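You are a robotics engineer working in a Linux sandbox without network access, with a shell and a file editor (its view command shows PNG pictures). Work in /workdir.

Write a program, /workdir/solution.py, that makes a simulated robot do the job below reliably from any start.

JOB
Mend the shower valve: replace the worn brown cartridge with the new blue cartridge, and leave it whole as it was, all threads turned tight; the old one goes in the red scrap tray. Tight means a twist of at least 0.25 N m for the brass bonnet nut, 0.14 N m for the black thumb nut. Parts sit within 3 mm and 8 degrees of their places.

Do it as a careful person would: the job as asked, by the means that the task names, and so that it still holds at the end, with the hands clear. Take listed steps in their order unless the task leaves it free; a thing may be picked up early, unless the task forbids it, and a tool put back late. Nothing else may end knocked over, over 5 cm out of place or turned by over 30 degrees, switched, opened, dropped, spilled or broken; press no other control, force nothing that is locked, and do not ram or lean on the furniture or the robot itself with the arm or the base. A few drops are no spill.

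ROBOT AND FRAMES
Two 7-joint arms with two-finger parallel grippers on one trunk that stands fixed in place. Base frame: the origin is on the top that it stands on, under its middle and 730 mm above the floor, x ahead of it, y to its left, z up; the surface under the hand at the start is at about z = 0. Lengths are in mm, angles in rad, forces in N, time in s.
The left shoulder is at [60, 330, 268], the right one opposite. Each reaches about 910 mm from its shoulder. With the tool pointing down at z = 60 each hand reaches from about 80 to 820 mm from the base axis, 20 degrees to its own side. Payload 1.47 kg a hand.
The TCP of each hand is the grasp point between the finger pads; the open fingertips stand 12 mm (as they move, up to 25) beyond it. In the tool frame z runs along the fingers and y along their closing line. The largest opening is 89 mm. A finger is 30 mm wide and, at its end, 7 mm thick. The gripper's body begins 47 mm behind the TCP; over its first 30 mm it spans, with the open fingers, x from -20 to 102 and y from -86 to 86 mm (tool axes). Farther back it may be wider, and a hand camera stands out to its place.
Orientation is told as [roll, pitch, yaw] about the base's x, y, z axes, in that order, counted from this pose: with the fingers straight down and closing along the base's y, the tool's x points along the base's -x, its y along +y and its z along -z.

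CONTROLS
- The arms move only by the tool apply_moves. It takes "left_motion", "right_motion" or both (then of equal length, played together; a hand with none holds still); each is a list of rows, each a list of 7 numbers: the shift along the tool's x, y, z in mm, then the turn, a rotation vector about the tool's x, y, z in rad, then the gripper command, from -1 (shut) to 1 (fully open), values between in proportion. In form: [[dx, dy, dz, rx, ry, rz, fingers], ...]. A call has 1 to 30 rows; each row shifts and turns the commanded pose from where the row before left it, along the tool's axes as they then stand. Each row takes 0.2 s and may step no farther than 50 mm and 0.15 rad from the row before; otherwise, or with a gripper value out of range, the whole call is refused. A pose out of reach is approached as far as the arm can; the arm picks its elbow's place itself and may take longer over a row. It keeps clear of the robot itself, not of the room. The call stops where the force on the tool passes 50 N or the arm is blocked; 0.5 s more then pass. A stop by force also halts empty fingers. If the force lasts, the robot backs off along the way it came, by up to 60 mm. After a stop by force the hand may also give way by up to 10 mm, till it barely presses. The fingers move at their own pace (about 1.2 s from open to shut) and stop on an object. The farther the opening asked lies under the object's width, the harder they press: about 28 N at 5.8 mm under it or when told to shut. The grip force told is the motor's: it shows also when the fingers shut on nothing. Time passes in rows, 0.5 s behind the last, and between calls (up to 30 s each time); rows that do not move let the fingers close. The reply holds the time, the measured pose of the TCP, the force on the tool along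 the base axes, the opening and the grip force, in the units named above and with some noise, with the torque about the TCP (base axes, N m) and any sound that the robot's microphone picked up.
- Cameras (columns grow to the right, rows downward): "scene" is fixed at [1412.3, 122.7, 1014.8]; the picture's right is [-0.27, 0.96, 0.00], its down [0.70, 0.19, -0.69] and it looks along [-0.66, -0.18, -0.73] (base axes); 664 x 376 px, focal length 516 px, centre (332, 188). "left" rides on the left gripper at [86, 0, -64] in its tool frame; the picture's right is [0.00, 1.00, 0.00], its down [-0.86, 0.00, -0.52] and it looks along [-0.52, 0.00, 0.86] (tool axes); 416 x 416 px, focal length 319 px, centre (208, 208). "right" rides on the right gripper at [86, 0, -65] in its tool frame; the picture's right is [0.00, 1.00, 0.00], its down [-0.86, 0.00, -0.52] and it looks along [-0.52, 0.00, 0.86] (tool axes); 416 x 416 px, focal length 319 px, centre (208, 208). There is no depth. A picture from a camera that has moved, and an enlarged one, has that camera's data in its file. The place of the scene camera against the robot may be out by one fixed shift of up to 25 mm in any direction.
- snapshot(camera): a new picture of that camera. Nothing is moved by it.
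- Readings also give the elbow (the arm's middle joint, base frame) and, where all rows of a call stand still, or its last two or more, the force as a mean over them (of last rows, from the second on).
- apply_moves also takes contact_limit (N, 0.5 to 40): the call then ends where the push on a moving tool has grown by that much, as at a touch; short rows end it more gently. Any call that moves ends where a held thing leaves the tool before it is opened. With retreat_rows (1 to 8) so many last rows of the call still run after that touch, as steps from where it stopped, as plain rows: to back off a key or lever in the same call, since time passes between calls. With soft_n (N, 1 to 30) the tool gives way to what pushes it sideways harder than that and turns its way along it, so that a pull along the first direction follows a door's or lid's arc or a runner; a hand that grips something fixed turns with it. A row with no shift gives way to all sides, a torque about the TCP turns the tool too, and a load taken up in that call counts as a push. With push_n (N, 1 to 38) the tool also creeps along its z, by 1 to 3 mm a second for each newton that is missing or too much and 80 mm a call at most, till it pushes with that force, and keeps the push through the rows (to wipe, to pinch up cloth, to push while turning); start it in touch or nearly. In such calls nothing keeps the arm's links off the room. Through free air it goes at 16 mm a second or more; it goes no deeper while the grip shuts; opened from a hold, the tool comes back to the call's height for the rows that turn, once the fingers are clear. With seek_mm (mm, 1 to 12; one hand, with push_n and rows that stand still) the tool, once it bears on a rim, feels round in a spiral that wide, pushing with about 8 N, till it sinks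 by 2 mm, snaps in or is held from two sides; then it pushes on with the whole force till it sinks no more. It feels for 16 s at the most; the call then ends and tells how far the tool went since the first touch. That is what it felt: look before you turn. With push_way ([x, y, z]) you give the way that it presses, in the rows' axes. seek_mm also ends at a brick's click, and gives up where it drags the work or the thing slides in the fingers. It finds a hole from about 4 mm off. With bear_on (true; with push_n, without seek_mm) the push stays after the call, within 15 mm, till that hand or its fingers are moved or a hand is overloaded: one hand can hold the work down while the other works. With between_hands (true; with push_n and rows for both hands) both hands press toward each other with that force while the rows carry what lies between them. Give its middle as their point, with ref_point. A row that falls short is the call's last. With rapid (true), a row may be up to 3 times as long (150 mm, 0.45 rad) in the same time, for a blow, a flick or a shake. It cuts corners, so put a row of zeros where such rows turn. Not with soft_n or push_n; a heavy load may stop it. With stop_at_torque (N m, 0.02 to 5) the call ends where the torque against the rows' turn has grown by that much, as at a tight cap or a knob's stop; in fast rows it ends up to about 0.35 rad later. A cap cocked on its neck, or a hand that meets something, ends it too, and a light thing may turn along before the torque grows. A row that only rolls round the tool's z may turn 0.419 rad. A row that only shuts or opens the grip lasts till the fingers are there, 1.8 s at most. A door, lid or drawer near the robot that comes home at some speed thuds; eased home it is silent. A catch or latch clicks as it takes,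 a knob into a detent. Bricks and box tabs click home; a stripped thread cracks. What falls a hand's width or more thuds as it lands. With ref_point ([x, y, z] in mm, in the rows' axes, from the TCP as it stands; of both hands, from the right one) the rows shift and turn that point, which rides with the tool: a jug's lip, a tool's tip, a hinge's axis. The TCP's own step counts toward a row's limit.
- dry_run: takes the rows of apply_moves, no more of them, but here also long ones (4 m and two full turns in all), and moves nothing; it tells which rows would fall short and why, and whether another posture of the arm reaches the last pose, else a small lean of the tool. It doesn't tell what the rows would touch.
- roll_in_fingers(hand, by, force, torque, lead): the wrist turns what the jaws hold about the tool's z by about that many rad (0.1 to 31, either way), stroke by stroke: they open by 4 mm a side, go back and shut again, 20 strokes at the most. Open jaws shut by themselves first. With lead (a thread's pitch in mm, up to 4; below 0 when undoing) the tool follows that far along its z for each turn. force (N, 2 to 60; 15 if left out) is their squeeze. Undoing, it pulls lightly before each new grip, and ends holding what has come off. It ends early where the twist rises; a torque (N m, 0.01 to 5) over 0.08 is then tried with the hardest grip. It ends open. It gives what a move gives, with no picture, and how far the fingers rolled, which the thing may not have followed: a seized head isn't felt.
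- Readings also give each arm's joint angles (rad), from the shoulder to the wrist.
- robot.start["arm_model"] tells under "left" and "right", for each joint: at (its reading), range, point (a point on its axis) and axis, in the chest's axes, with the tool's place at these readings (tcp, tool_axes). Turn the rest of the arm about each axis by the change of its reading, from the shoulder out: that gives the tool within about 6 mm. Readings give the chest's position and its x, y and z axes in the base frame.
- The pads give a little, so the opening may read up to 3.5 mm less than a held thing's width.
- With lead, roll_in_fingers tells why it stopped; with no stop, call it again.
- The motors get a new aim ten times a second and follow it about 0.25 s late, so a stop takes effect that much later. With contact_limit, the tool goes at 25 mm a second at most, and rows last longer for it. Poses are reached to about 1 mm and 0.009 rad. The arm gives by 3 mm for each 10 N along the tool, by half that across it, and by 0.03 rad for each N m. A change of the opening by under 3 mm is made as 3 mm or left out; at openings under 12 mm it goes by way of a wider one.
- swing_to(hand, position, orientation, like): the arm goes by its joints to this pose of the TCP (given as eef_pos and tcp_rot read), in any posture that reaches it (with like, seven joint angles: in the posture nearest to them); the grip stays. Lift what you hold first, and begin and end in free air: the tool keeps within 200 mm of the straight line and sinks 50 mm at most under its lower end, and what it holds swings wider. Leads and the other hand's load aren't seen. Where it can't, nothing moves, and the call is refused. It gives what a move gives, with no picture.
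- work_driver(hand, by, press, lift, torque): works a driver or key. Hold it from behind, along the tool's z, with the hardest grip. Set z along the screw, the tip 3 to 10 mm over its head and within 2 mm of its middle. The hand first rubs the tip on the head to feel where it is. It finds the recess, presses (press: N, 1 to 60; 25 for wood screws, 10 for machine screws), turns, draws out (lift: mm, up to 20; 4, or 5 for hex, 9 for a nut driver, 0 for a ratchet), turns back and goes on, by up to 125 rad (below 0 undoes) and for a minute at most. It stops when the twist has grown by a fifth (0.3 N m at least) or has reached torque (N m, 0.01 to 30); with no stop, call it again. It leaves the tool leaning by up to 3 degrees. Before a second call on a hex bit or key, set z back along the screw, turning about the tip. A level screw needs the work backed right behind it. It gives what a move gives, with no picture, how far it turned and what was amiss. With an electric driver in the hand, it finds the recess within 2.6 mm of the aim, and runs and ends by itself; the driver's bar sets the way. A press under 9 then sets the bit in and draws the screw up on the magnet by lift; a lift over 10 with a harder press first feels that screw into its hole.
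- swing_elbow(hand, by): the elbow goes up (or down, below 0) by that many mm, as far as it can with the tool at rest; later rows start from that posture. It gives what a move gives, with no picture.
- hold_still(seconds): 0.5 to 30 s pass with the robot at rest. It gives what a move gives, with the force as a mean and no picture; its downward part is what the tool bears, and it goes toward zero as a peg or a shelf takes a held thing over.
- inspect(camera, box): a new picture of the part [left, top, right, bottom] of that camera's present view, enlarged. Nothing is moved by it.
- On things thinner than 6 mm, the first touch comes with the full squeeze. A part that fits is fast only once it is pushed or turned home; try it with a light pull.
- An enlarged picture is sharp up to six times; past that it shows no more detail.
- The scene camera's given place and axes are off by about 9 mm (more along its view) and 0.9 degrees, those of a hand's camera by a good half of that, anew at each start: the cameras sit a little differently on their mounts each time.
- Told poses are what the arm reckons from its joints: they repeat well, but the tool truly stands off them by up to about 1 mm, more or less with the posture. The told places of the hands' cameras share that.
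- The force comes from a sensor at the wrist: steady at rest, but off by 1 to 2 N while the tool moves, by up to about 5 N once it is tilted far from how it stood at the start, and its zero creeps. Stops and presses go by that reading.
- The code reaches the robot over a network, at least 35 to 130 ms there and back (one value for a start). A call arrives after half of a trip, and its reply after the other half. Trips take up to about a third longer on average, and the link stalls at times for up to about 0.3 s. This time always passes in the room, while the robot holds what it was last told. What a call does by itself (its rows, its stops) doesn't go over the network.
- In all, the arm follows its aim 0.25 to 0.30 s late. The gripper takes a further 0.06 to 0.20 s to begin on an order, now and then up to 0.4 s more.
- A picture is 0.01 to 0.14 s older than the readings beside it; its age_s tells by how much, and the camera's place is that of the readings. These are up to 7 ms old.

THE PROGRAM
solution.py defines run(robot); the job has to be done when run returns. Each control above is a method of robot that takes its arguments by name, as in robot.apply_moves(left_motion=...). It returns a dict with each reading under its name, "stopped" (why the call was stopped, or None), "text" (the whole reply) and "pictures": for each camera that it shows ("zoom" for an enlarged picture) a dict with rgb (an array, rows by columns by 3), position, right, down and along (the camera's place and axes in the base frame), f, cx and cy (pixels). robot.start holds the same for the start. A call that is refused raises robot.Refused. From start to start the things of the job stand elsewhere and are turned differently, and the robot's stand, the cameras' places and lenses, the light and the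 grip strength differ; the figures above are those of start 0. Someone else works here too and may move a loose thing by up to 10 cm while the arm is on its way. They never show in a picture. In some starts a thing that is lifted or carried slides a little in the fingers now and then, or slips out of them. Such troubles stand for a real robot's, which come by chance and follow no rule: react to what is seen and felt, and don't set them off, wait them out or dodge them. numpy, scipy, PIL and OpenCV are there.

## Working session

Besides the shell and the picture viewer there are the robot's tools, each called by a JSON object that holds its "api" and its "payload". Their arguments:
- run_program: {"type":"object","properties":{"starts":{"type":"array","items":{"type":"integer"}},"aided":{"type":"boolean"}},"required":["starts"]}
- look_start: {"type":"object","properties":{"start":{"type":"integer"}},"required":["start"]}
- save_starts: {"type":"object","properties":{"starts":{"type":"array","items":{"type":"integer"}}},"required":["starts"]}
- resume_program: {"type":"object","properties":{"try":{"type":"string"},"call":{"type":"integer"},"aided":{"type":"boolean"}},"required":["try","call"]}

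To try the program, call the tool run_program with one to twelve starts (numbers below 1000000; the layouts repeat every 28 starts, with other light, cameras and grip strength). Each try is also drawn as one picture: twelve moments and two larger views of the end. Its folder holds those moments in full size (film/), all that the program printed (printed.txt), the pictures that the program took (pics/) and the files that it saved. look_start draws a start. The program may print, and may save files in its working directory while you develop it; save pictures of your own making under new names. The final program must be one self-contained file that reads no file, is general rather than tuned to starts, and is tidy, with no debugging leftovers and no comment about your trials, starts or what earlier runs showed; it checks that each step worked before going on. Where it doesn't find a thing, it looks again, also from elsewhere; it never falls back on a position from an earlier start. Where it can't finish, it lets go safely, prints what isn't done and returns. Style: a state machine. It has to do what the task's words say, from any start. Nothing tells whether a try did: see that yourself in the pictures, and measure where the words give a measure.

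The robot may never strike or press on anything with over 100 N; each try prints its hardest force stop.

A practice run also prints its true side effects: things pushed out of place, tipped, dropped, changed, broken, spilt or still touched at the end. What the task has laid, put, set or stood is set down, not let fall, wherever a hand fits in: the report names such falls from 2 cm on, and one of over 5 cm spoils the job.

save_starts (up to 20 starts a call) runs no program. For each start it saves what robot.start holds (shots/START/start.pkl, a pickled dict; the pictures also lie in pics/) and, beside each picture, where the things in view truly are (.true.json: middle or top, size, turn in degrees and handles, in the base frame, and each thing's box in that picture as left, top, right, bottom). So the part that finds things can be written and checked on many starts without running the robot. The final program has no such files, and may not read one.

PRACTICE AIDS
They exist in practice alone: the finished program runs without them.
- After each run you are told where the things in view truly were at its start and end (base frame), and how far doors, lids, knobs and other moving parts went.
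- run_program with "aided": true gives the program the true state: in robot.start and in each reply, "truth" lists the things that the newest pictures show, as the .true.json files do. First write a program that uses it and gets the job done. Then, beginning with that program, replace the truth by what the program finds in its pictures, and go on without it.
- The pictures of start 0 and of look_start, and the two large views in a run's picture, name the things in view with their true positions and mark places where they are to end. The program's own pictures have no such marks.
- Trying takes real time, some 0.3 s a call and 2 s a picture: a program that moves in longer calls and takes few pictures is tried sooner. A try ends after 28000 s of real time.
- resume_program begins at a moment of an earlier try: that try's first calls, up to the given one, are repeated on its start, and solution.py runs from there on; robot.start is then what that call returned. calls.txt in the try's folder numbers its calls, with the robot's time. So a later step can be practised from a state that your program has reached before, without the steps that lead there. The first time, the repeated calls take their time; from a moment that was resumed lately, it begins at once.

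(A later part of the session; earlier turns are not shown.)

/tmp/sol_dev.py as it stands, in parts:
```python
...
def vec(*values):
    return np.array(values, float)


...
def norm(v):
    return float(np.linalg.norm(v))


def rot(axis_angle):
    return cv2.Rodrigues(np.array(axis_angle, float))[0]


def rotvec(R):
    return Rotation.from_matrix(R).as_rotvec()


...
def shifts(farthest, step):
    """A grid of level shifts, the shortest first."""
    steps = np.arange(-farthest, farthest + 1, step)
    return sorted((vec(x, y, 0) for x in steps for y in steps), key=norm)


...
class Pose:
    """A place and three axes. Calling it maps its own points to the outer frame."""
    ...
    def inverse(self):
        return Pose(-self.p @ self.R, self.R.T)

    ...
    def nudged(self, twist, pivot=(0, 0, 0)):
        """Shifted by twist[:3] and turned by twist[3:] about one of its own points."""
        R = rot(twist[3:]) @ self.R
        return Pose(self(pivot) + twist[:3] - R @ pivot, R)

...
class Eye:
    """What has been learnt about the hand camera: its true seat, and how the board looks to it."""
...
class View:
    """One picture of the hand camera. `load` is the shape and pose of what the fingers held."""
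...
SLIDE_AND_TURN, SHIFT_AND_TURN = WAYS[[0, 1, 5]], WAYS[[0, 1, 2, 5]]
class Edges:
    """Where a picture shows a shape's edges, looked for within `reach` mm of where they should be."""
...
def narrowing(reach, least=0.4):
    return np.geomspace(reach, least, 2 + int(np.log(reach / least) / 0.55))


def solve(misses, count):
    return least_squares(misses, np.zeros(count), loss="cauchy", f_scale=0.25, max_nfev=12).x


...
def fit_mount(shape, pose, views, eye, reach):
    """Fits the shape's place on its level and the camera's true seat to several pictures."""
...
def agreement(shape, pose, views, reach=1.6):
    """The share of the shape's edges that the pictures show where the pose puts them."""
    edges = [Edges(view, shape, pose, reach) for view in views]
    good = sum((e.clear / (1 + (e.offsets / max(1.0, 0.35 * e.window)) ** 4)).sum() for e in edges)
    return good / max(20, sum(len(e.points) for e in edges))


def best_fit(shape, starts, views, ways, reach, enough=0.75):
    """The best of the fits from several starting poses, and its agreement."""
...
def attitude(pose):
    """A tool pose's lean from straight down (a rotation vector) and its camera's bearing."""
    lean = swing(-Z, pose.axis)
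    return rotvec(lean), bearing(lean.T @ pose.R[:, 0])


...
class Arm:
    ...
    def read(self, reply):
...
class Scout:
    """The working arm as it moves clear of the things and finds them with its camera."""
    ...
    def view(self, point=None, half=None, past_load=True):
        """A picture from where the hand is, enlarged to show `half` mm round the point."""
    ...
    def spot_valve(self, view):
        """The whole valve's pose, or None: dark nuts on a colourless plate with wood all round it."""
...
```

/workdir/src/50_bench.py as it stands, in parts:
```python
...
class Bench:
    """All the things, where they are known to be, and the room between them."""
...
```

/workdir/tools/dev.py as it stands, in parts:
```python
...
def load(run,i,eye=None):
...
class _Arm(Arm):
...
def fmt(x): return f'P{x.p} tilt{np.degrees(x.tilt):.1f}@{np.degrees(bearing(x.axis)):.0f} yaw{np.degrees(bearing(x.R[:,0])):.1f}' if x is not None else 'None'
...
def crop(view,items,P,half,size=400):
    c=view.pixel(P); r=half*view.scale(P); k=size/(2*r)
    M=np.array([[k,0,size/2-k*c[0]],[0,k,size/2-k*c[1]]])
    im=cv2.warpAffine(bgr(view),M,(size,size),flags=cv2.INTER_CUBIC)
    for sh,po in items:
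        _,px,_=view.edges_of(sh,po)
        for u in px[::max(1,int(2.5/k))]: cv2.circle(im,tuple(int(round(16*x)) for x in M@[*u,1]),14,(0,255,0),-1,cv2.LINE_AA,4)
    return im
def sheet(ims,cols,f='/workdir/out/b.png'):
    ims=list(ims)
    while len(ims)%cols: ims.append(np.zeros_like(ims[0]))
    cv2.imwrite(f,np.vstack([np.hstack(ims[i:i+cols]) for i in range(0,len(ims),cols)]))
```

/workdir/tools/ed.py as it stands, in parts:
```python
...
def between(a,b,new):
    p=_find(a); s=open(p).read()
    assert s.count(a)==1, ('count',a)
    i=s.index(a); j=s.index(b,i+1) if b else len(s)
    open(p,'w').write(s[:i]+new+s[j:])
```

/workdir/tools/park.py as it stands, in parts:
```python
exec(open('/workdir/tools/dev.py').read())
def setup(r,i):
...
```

```bash
cd /workdir && ls runs/036_start77 runs/036_start77/pics | head -60 && head -40 runs/036_start77/calls.txt && cat tools/dev.py
```

```text
runs/036_start77:
calls.txt
film
film.png
pics
printed.txt
solution.py

runs/036_start77/pics:
000_left.json
000_left.png
000_right.json
000_right.png
000_scene.json
000_scene.png
009_right.json
009_right.png
011_right.json
011_right.png
014_right.json
014_right.png
016_right.json
016_right.png
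019_right.json
019_right.png
025_right.json
025_right.png
028_right.json
028_right.png
032_right.json
032_right.png
034_right.json
034_right.png
037_right.json
037_right.png
044_right.json
044_right.png
046_right.json
046_right.png
050_right.json
050_right.png
053_right.json
053_right.png
056_right.json
056_right.png
062_right.json
062_right.png
064_right.json
064_right.png
068_right.json
068_right.png
071_right.json
071_right.png
074_right.json
074_right.png
076_right.json
076_right.png
079_right.json
079_right.png
082_right.json
1 3.8 s apply_moves
2 4.6 s apply_moves
3 9.9 s apply_moves
4 12.2 s swing_to
5 17.3 s apply_moves
6 18.2 s apply_moves
7 18.3 s snapshot
8 20.4 s apply_moves
9 20.6 s snapshot
10 24.4 s apply_moves
11 24.5 s snapshot
12 27.5 s apply_moves
13 27.6 s snapshot
14 30.7 s apply_moves
15 30.8 s snapshot
16 32.1 s apply_moves
17 35.0 s apply_moves
18 41.6 s apply_moves
19 43.0 s apply_moves
20 43.1 s snapshot
21 44.3 s apply_moves
22 45.1 s apply_moves
23 45.2 s snapshot
24 48.3 s apply_moves
25 49.1 s apply_moves
26 49.2 s snapshot
27 52.2 s apply_moves
28 52.4 s snapshot
29 55.4 s apply_moves
30 55.5 s snapshot
31 57.0 s apply_moves
32 59.9 s apply_moves
33 66.5 s apply_moves
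34 68.6 s apply_moves
35 69.4 s apply_moves
36 69.5 s snapshot
37 71.4 s apply_moves
38 71.5 s snapshot
39 74.5 s apply_moves
40 75.4 s apply_moves
import glob,pickle,sys,time
_src=''.join(open(f).read() for f in sorted(glob.glob('/workdir/src/*.py')))
open('/tmp/sol_dev.py','w').write(_src)
exec(compile(_src,'/tmp/sol_dev.py','exec'))
np.set_printoptions(precision=2,suppress=True,linewidth=200)
class _E: pass
def load(run,i,eye=None):
    d=glob.glob(f'/workdir/runs/{run}')[0]
    q=pickle.load(open(f'{d}/v{i:03d}.pkl','rb')); q['rgb']=cv2.imread(f'{d}/v{i:03d}.png')[:,:,::-1]
    if eye is None:
        eye=Eye.__new__(Eye); eye.mount=Pose(*q['mount']); eye.wood=q['wood']; eye.f=319; eye.centre=vec(208,208)
    b=Bench()
    for t,p in zip([b.board,b.valve,b.leaflet,b.tray,*b.parts],q['poses']): t.pose=p and Pose(*p)
    for p,s in zip(b.parts,q['seated']): p.seated=s
    tool=Pose(*q['tool']); ld=q['load'] and (b.parts[q['load'][0]],Pose(*q['load'][1]))
    v=View(q,eye,tool,q['gap'],(ld[0].shape,tool*ld[1]) if ld and q['past'] else None)
    v.bench=b; v.truth=q['truth']; v.held=ld; v.front=q['front']; v.idx=i
    return v
class _Arm(Arm):
    def __init__(s,v): s.shoulder=vec(60,-330,268); s.aim=s.pose=v.tool; s.gap=s.opening=v.gap; s.joints=[0]*7
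    def could_follow(s,p): return True
def fitter(v):
    f=Fitter.__new__(Fitter); f.arm=_Arm(v); f.bench=v.bench; f.eye=v.eye; f.front=v.front; f.load=v.held; f.failed=[]; f.spots=[]; return f
def fmt(x): return f'P{x.p} tilt{np.degrees(x.tilt):.1f}@{np.degrees(bearing(x.axis)):.0f} yaw{np.degrees(bearing(x.R[:,0])):.1f}' if x is not None else 'None'
def bgr(view): return np.ascontiguousarray(view.rgb[:,:,::-1]).clip(0,255).astype(np.uint8)
def draw(view,items,k=1,hand=False):
    im=cv2.resize(bgr(view),None,fx=k,fy=k,interpolation=cv2.INTER_CUBIC)
    if hand:
        c,_=cv2.findContours(cv2.resize(view.silhouette(fingers(view.gap),view.tool),None,fx=k,fy=k),cv2.RETR_LIST,cv2.CHAIN_APPROX_NONE); cv2.drawContours(im,c,-1,(0,0,255),1)
    for sh,po in items:
        _,px,_=view.edges_of(sh,po)
        for u in px[::2]: cv2.circle(im,tuple(int(round(16*((x+.5)*k-.5))) for x in u),12,(0,255,0),-1,cv2.LINE_AA,4)
    return im
def crop(view,items,P,half,size=400):
    c=view.pixel(P); r=half*view.scale(P); k=size/(2*r)
    M=np.array([[k,0,size/2-k*c[0]],[0,k,size/2-k*c[1]]])
    im=cv2.warpAffine(bgr(view),M,(size,size),flags=cv2.INTER_CUBIC)
    for sh,po in items:
        _,px,_=view.edges_of(sh,po)
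        for u in px[::max(1,int(2.5/k))]: cv2.circle(im,tuple(int(round(16*x)) for x in M@[*u,1]),14,(0,255,0),-1,cv2.LINE_AA,4)
    return im
def sheet(ims,cols,f='/workdir/out/b.png'):
    ims=list(ims)
    while len(ims)%cols: ims.append(np.zeros_like(ims[0]))
    cv2.imwrite(f,np.vstack([np.hstack(ims[i:i+cols]) for i in range(0,len(ims),cols)]))
```

View /workdir/runs/036_start77/film.png

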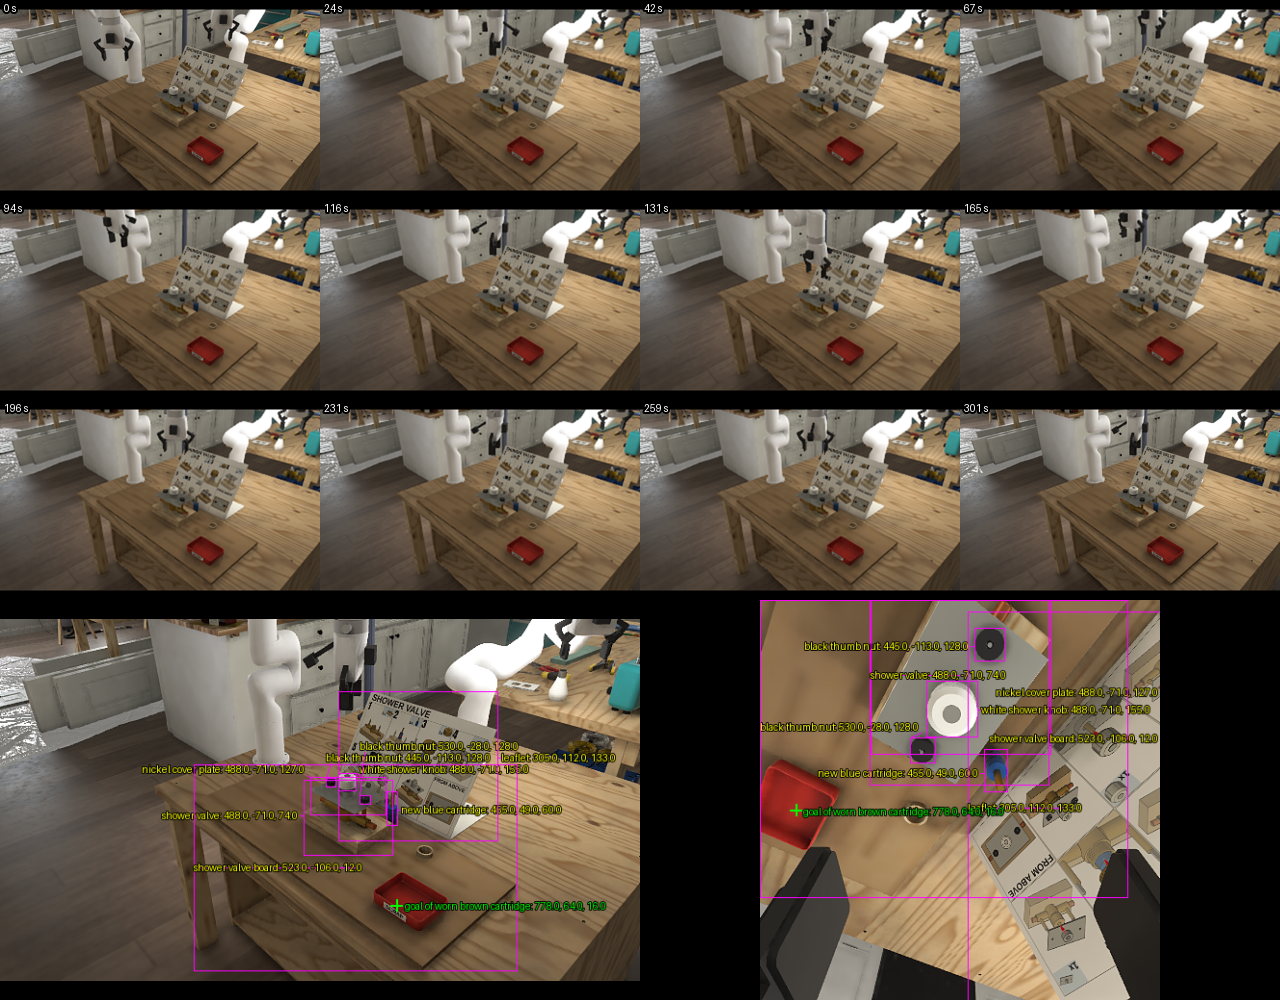

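View /workdir/runs/036_start101/film.png

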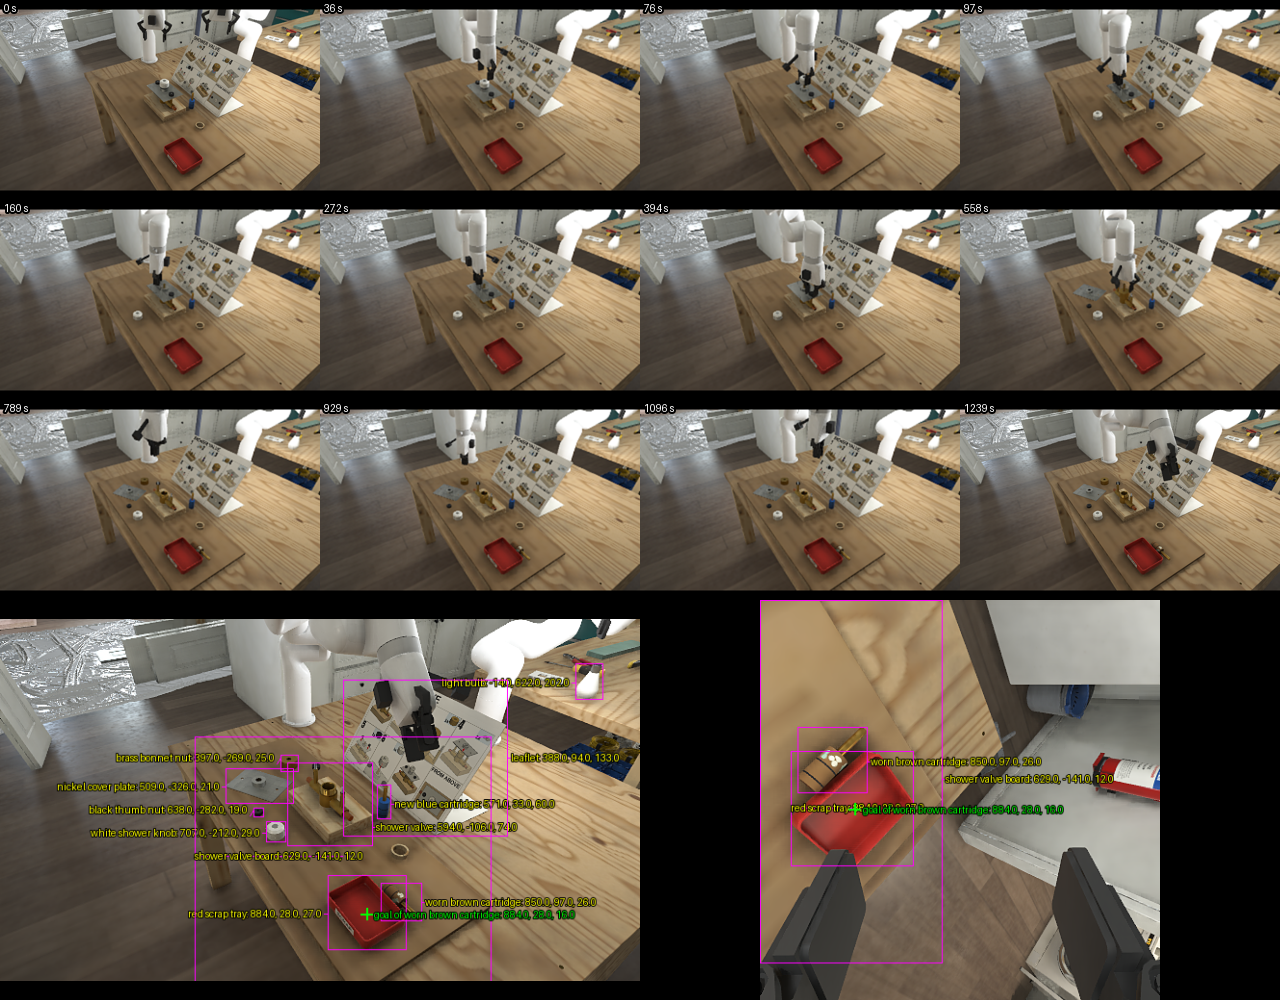

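```bash
cd /workdir && cat runs/036_start77/pics/009_right.json; echo; ls runs/036_start77/pics/*right.png | wc -l; cat > /tmp/s77.py <<'E'
exec(open('/workdir/tools/dev.py').read())
import json
def pics(run):
    out=[]
    for f in sorted(glob.glob(f'/workdir/runs/{run}/pics/*.json')):
        if 'scene' in f or 'left' in f or 'true' in f: continue
        q=json.load(open(f)); q['rgb']=cv2.imread(f[:-5]+'.png')[:,:,::-1]; q['name']=f.split('/')[-1][:-5]; out.append(q)
    return out
P=pics('036_start77')
print([p['name'] for p in P]); print({k:v for k,v in P[0].items() if k!='rgb'})
sheet([cv2.putText(np.ascontiguousarray(p['rgb'][:,:,::-1]),p['name'],(5,20),0,0.6,(0,255,255),2) for p in P[1:13]],4)
E
python /tmp/s77.py
```

```text
{"position": [293.4, -77.3, 463.7], "right": [0.1405, 0.99, -0.0029], "down": [0.8507, -0.1193, 0.5118], "along": [0.5065, -0.0744, -0.8591], "f": 319.2, "cx": 208.0, "cy": 208.0, "age_s": 0.12}
66
['000_right', '009_right', '011_right', '014_right', '016_right', '019_right', '025_right', '028_right', '032_right', '034_right', '037_right', '044_right', '046_right', '050_right', '053_right', '056_right', '062_right', '064_right', '068_right', '071_right', '074_right', '076_right', '079_right', '082_right', '085_right', '087_right', '093_right', '097_right', '099_right', '101_right', '104_right', '106_right', '112_right', '114_right', '116_right', '119_right', '121_right', '123_right', '126_right', '128_right', '132_right', '136_right', '138_right', '140_right', '143_right', '149_right', '151_right', '153_right', '155_right', '158_right', '162_right', '165_right', '167_right', '170_right', '173_right', '176_right', '178_right', '180_right', '182_right', '184_right', '189_right', '191_right', '195_right', '197_right', '200_right', '202_right']
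{'position': [461.8, -330.4, 420.6], 'right': [0.0004, 1.0, -0.0002], 'down': [0.8547, -0.0002, 0.5191], 'along': [0.5191, -0.0004, -0.8547], 'f': 319.2, 'cx': 208.0, 'cy': 208.0, 'age_s': 0.138, 'name': '000_right'}
```

View /workdir/out/b.png

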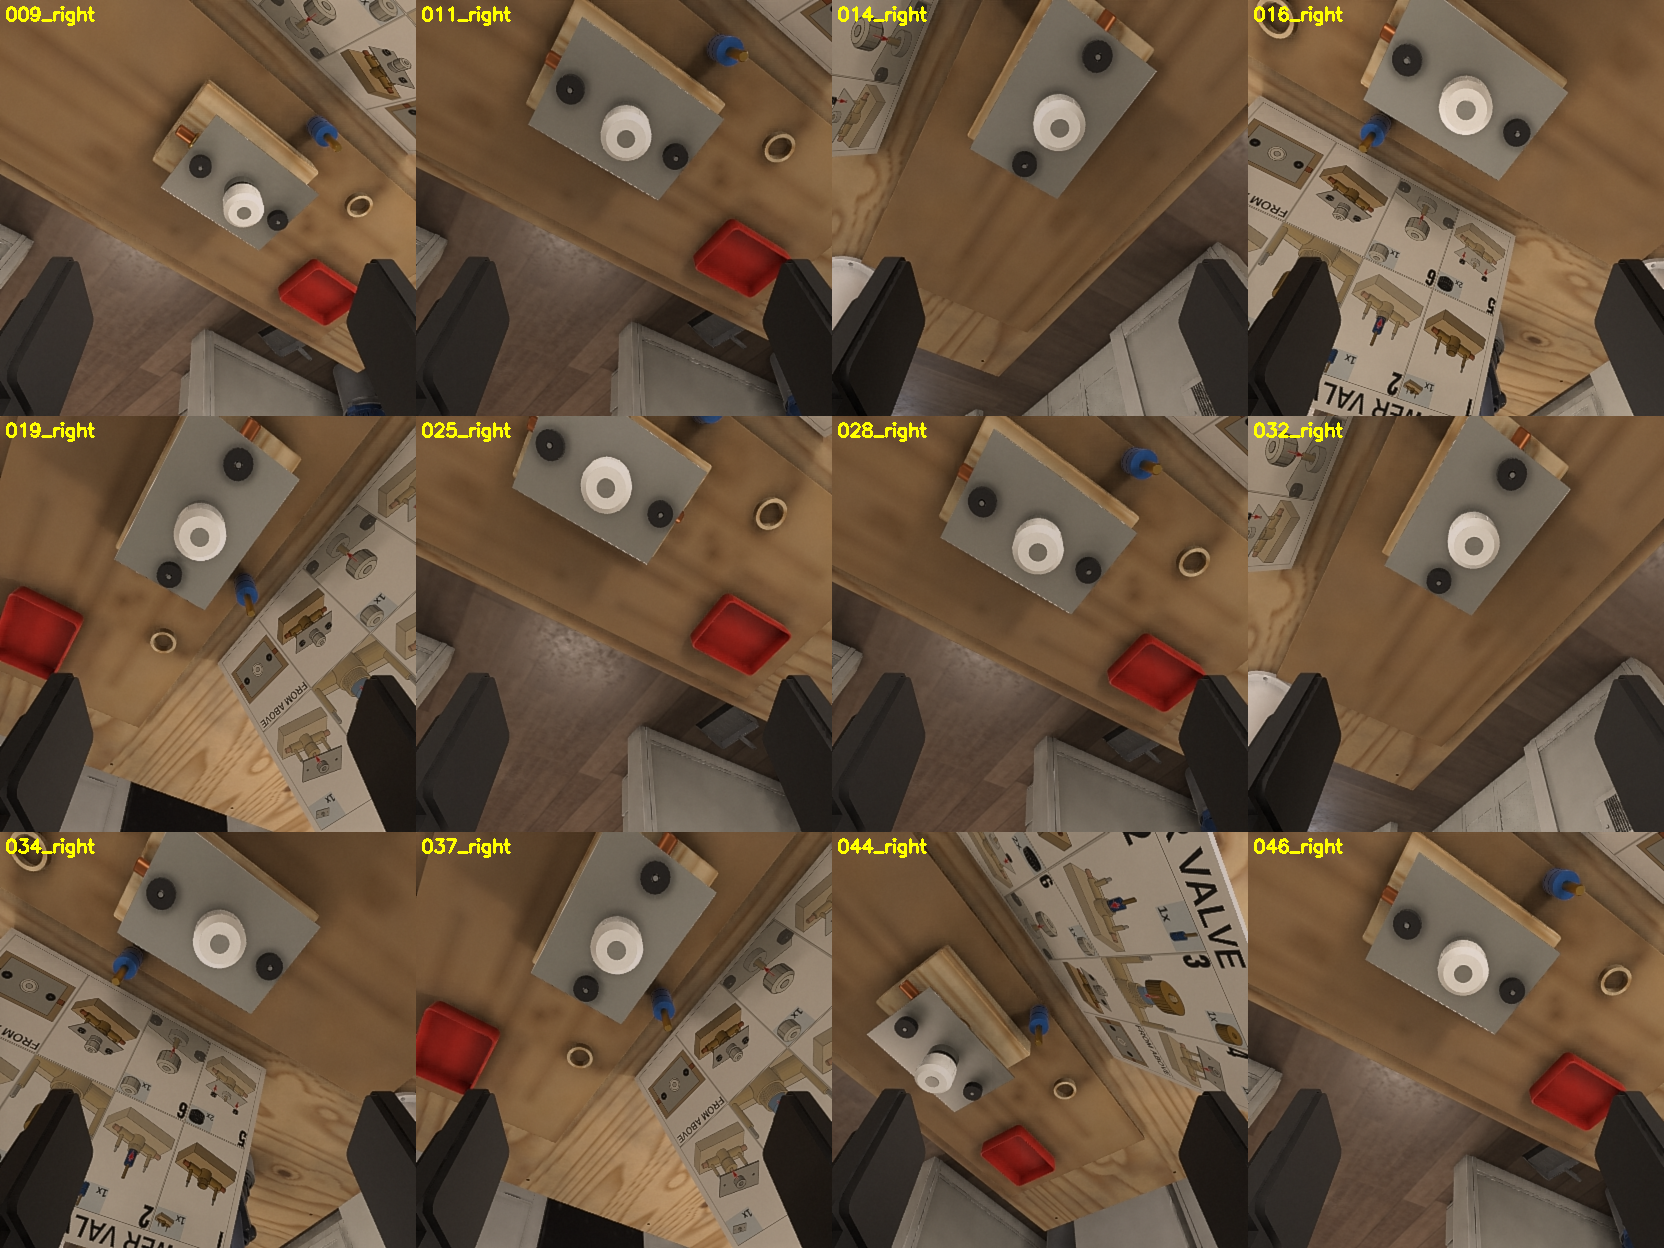

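```bash
cd /workdir && cat > /tmp/common.py <<'E'
exec(open('/workdir/tools/dev.py').read())
import json
def pics(run):
    out=[]
    for f in sorted(glob.glob(f'/workdir/runs/{run}/pics/*.json')):
        if 'scene' in f or 'left' in f or 'true' in f: continue
        q=json.load(open(f)); q['rgb']=cv2.imread(f[:-5]+'.png')[:,:,::-1]; q['name']=f.split('/')[-1][:-5]; out.append(q)
    return out
def campose(q):
    axes=np.array([q[k] for k in ("right","down","along")],float).T
    return Pose(q['position'],rot(rotvec(axes)))
a=np.arcsin(0.519)
MOUNT=Pose((86,0,-65),np.array([[0,1,0],[-np.cos(a),0,-np.sin(a)],[-np.sin(a),0,np.cos(a)]]).T)
def mkeye(q):
    e=Eye.__new__(Eye); e.mount=e.told_mount=MOUNT; e.f=q['f']; e.centre=vec(208,208); e.wood=vec(135,105,72); return e
def mkview(q,e,gap=89): return View(q,e,campose(q)*MOUNT.inverse(),gap)
E
cat > /tmp/s77.py <<'E'
exec(open('/tmp/common.py').read())
P=pics('036_start77'); e=mkeye(P[0]); b=Bench(); face=b.face
V=[mkview(q,e) for q in P[1:6]]
sc=Scout.__new__(Scout); sc.bench=b; sc.eye=e; sc.arm=_Arm(V[0])
pose=sc.spot_valve(V[0]); print(fmt(pose))
ims=[crop(v,[(face,pose)],pose((0,0,130)),130,330) for v in V]
p2=fit_mount(face,pose,V,e,16); print(fmt(p2),agreement(face,p2,V),[round(agreement(face,p2,[v]),2) for v in V]); print(e.mount.p-MOUNT.p,np.degrees(rotvec(e.mount.R@MOUNT.R.T)))
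ims+=[crop(v,[(face,p2)],pose((0,0,130)),130,330) for v in V]
e.mount=MOUNT
tp=Pose((488,-71,0),rot(Z*np.pi/4))
ims+=[crop(v,[(face,tp)],pose((0,0,130)),130,330) for v in V]
p2=fit_mount(face,tp,V,e,8); print(fmt(p2),agreement(face,p2,V),[round(agreement(face,p2,[v]),2) for v in V]); print(e.mount.p-MOUNT.p,np.degrees(rotvec(e.mount.R@MOUNT.R.T)))
sheet(ims,5)
E
python /tmp/s77.py
```

```text
P[477.2  -64.84   0.  ] tilt0.0@0 yaw-135.4
P[481.9  -66.05   0.  ] tilt0.0@0 yaw-135.2 0.3951705586025718 [np.float64(0.75), np.float64(0.77), np.float64(0.16), np.float64(0.22), np.float64(0.14)]
[-1.12 -2.7  -0.78] [-0.17 -0.39 -0.28]
P[486.88 -70.7    0.  ] tilt0.0@0 yaw45.6 0.2648444843049445 [np.float64(0.24), np.float64(0.23), np.float64(0.3), np.float64(0.25), np.float64(0.3)]
[ 0.48 -2.04 -0.25] [-0.11 -0.39 -0.89]
```

View /workdir/out/b.png

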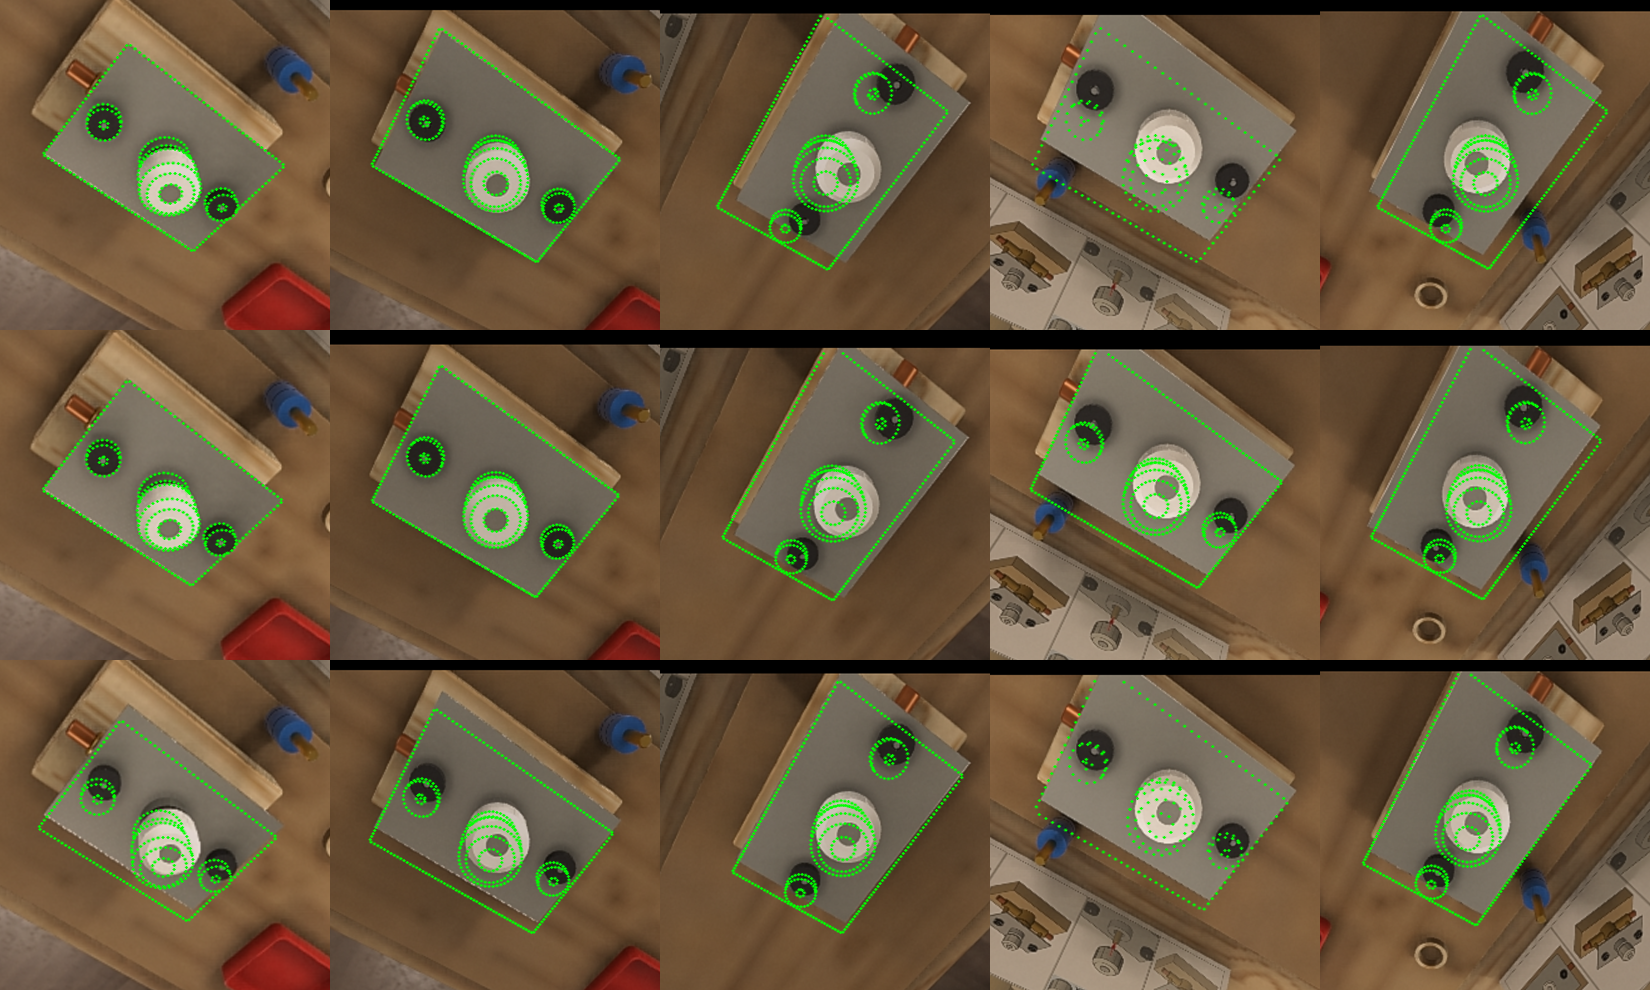

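```bash
cd /workdir && ls runs/036_start101/pics/*.png | sed 's/.*\///' | tr '\n' ' '; echo; awk '$2>690 && $2<800' runs/036_start101/calls.txt | tr '\n' ';'
```

```text
000_left.png 000_right.png 000_scene.png 008_right.png 011_right.png 013_right.png 016_right.png 018_right.png 021_right.png 023_right.png 027_right.png 030_zoom.png 032_zoom.png 035_zoom.png 038_zoom.png 064_zoom.png 127_zoom.png 183_zoom.png 202_zoom.png 240_zoom.png 269_zoom.png 273_right.png 275_right.png 277_right.png 279_right.png 282_zoom.png 284_zoom.png 287_zoom.png 292_zoom.png 295_zoom.png 298_zoom.png 300_zoom.png 302_zoom.png 304_zoom.png 306_right.png 309_right.png 311_right.png 314_right.png 316_zoom.png 318_zoom.png 321_zoom.png 323_zoom.png 325_zoom.png 328_zoom.png 331_zoom.png 333_zoom.png 337_zoom.png 339_right.png 341_right.png 343_right.png 345_right.png 348_zoom.png 350_zoom.png 353_zoom.png 355_zoom.png 357_zoom.png 359_zoom.png 362_zoom.png 365_zoom.png 367_zoom.png 370_right.png 372_right.png 374_right.png 376_right.png 378_zoom.png 380_zoom.png 382_zoom.png 385_zoom.png 387_zoom.png 390_zoom.png 393_zoom.png 395_zoom.png 397_zoom.png 401_zoom.png 404_right.png 406_right.png 409_right.png 411_right.png 415_zoom.png 418_zoom.png 420_zoom.png 422_zoom.png 424_zoom.png 426_zoom.png 428_zoom.png 430_zoom.png 432_zoom.png 434_right.png 436_right.png 438_right.png 440_right.png 443_zoom.png 445_zoom.png 447_zoom.png 449_zoom.png 451_zoom.png 453_zoom.png 455_zoom.png 460_zoom.png 462_zoom.png 464_right.png 466_right.png 468_right.png 470_right.png 473_zoom.png 475_zoom.png 478_zoom.png 481_zoom.png 484_zoom.png 486_zoom.png 491_zoom.png 494_zoom.png 496_zoom.png 500_zoom.png 503_zoom.png 506_zoom.png 512_zoom.png 515_zoom.png 517_zoom.png 522_zoom.png 525_zoom.png 528_zoom.png 532_zoom.png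 534_zoom.png 536_zoom.png 541_zoom.png 544_zoom.png 547_zoom.png 552_zoom.png 555_zoom.png 557_zoom.png 
211 690.1 s apply_moves;212 690.9 s apply_moves;213 691.7 s apply_moves;214 693.4 s apply_moves;215 694.3 s apply_moves;216 695.2 s apply_moves;217 696.0 s apply_moves;218 696.8 s apply_moves;219 697.6 s apply_moves;220 698.7 s apply_moves;221 701.8 s apply_moves;222 703.0 s apply_moves;223 705.8 s apply_moves;224 707.3 s apply_moves;225 707.4 s inspect;226 714.9 s apply_moves;227 716.4 s apply_moves;228 717.2 s apply_moves;229 717.3 s snapshot;230 720.4 s apply_moves;231 720.5 s snapshot;232 723.6 s apply_moves;233 723.6 s snapshot;234 726.8 s apply_moves;235 726.9 s snapshot;236 733.4 s apply_moves;237 734.3 s apply_moves;238 734.3 s inspect;239 737.8 s apply_moves;240 737.9 s inspect;241 741.3 s apply_moves;242 742.1 s apply_moves;243 742.2 s inspect;244 749.9 s apply_moves;245 752.1 s swing_to;246 755.7 s apply_moves;247 755.8 s inspect;248 759.2 s apply_moves;249 760.0 s apply_moves;250 760.1 s inspect;251 763.6 s apply_moves;252 764.4 s apply_moves;253 764.5 s inspect;254 770.1 s apply_moves;255 770.2 s inspect;256 773.7 s apply_moves;257 773.7 s inspect;258 777.2 s apply_moves;259 777.3 s inspect;260 782.3 s apply_moves;261 782.4 s snapshot;262 785.4 s apply_moves;263 786.2 s apply_moves;264 786.3 s snapshot;265 789.4 s apply_moves;266 789.5 s snapshot;267 792.6 s apply_moves;268 792.7 s snapshot;269 797.6 s apply_moves;270 797.7 s inspect;
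```

```bash
cd /workdir && cat > /tmp/s101.py <<'E'
exec(open('/tmp/common.py').read())
P={p['name'][:3]:p for p in pics('036_start101')}
names=['269','273','275','277','279','282','284','287','292','295','298','300','302','304','460','462','473','475','478','500']
sheet([cv2.putText(cv2.resize(np.ascontiguousarray(P[n]['rgb'][:,:,::-1]),(330,330)),n,(5,20),0,0.6,(0,255,255),2) for n in names],5)
for n in names: t=campose(P[n])*MOUNT.inverse(); print(n,t.p,np.degrees(norm(attitude(t)[0])).round())
E
python /tmp/s101.py
```

```text
269 [ 803.05 -115.78  229.18] 30.0
273 [628.22 -57.92 338.64] 0.0
275 [628.27 -57.13 339.15] 0.0
277 [629.13 -58.64 338.58] 0.0
279 [628.72 -58.55 338.03] 0.0
282 [ 597.58 -142.04  221.73] 1.0
284 [625.42 -95.89 221.74] 0.0
287 [571.7  -84.47 223.16] 0.0
292 [612.4  -43.14 214.36] 0.0
295 [666.71 -52.62 214.07] 0.0
298 [641.6  -98.89 215.17] 0.0
300 [ 598.   -139.75  284.27] 0.0
302 [625.63 -93.53 283.77] 0.0
304 [571.93 -83.41 283.32] 0.0
460 [ 599.76 -140.94  250.96] 0.0
462 [ 548.35 -128.8   252.11] 0.0
473 [579.04  -0.7  185.27] 0.0
475 [596.87  51.   186.15] 0.0
478 [543.16  49.25 186.  ] 0.0
500 [758.96  83.63 118.97] 45.0
```

View /workdir/out/b.png

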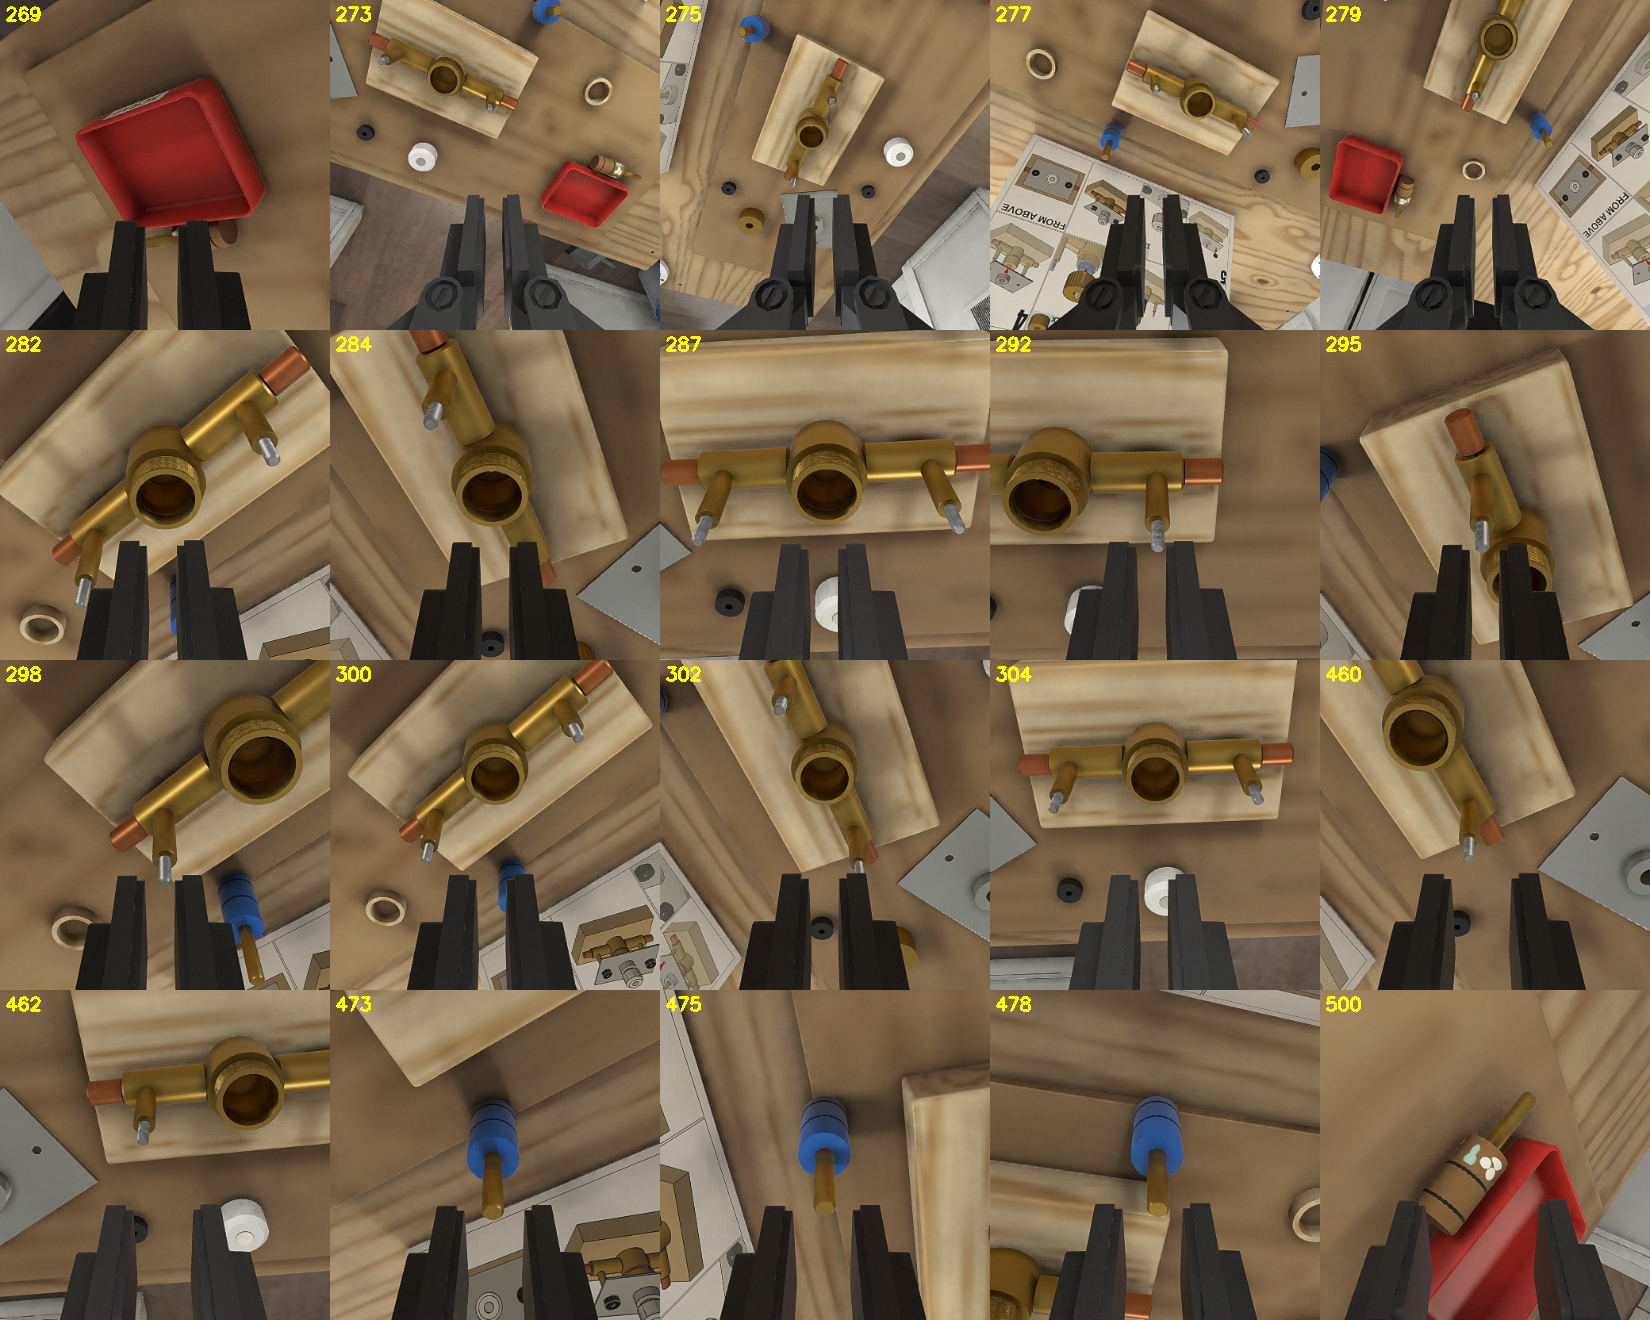

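```bash
cd /workdir && cp -r src src_bak_036 && nproc && cat > /tmp/e1.py <<'E'
exec(open('/workdir/tools/ed.py').read())
between('def fit_mount(shape, pose, views, eye, reach):','def agreement(','''def fit_mount(shape, pose, views, eye):
    """Fits the shape's place on its level and the camera's true seat to several pictures.

    The shape is first found in each picture alone, since a camera far off its seat makes them disagree widely.
    """
    steps = vec(1, 1, 0.01, 1, 1, 1, 0.005, 0.005, 0.005)
    seen = [best_fit(shape, map(pose.shifted, shifts(45, 15)), [view], SHIFT_AND_TURN, 10, 0.6)[0] for view in views]
    for window in (40, *narrowing(4)):
        edges = [Edges(view, shape, at, min(window, 4)) for view, at in zip(views, seen)]

        def unpack(x):
            return pose.nudged((x * steps)[:3] @ SLIDE_AND_TURN), eye.mount.nudged((x * steps)[3:])

        def misses(x):
            moved, mount = unpack(x)
            return np.concatenate([e.misses(moved, e.view.tool * mount) for e in edges] + [0.1 * x / window])

        pose, eye.mount = unpack(solve(misses, 9))
        seen = [pose] * len(views)
    return pose


''')
E
cat tools/ed.py; ls -d runs/0{29,30,31,35,36}_* | wc -l
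```

```text
2
import glob
def _find(a):
    hits=[p for p in sorted(glob.glob('/workdir/src/*.py')) if a in open(p).read()]
    assert len(hits)==1, ('files',hits,a[:70])
    return hits[0]
def rep(a,b,n=1):
    p=_find(a); s=open(p).read()
    assert n==0 or s.count(a)==n, ('count',s.count(a),a[:70])
    open(p,'w').write(s.replace(a,b))
def between(a,b,new):
    p=_find(a); s=open(p).read()
    assert s.count(a)==1, ('count',a)
    i=s.index(a); j=s.index(b,i+1) if b else len(s)
    open(p,'w').write(s[:i]+new+s[j:])
60
```

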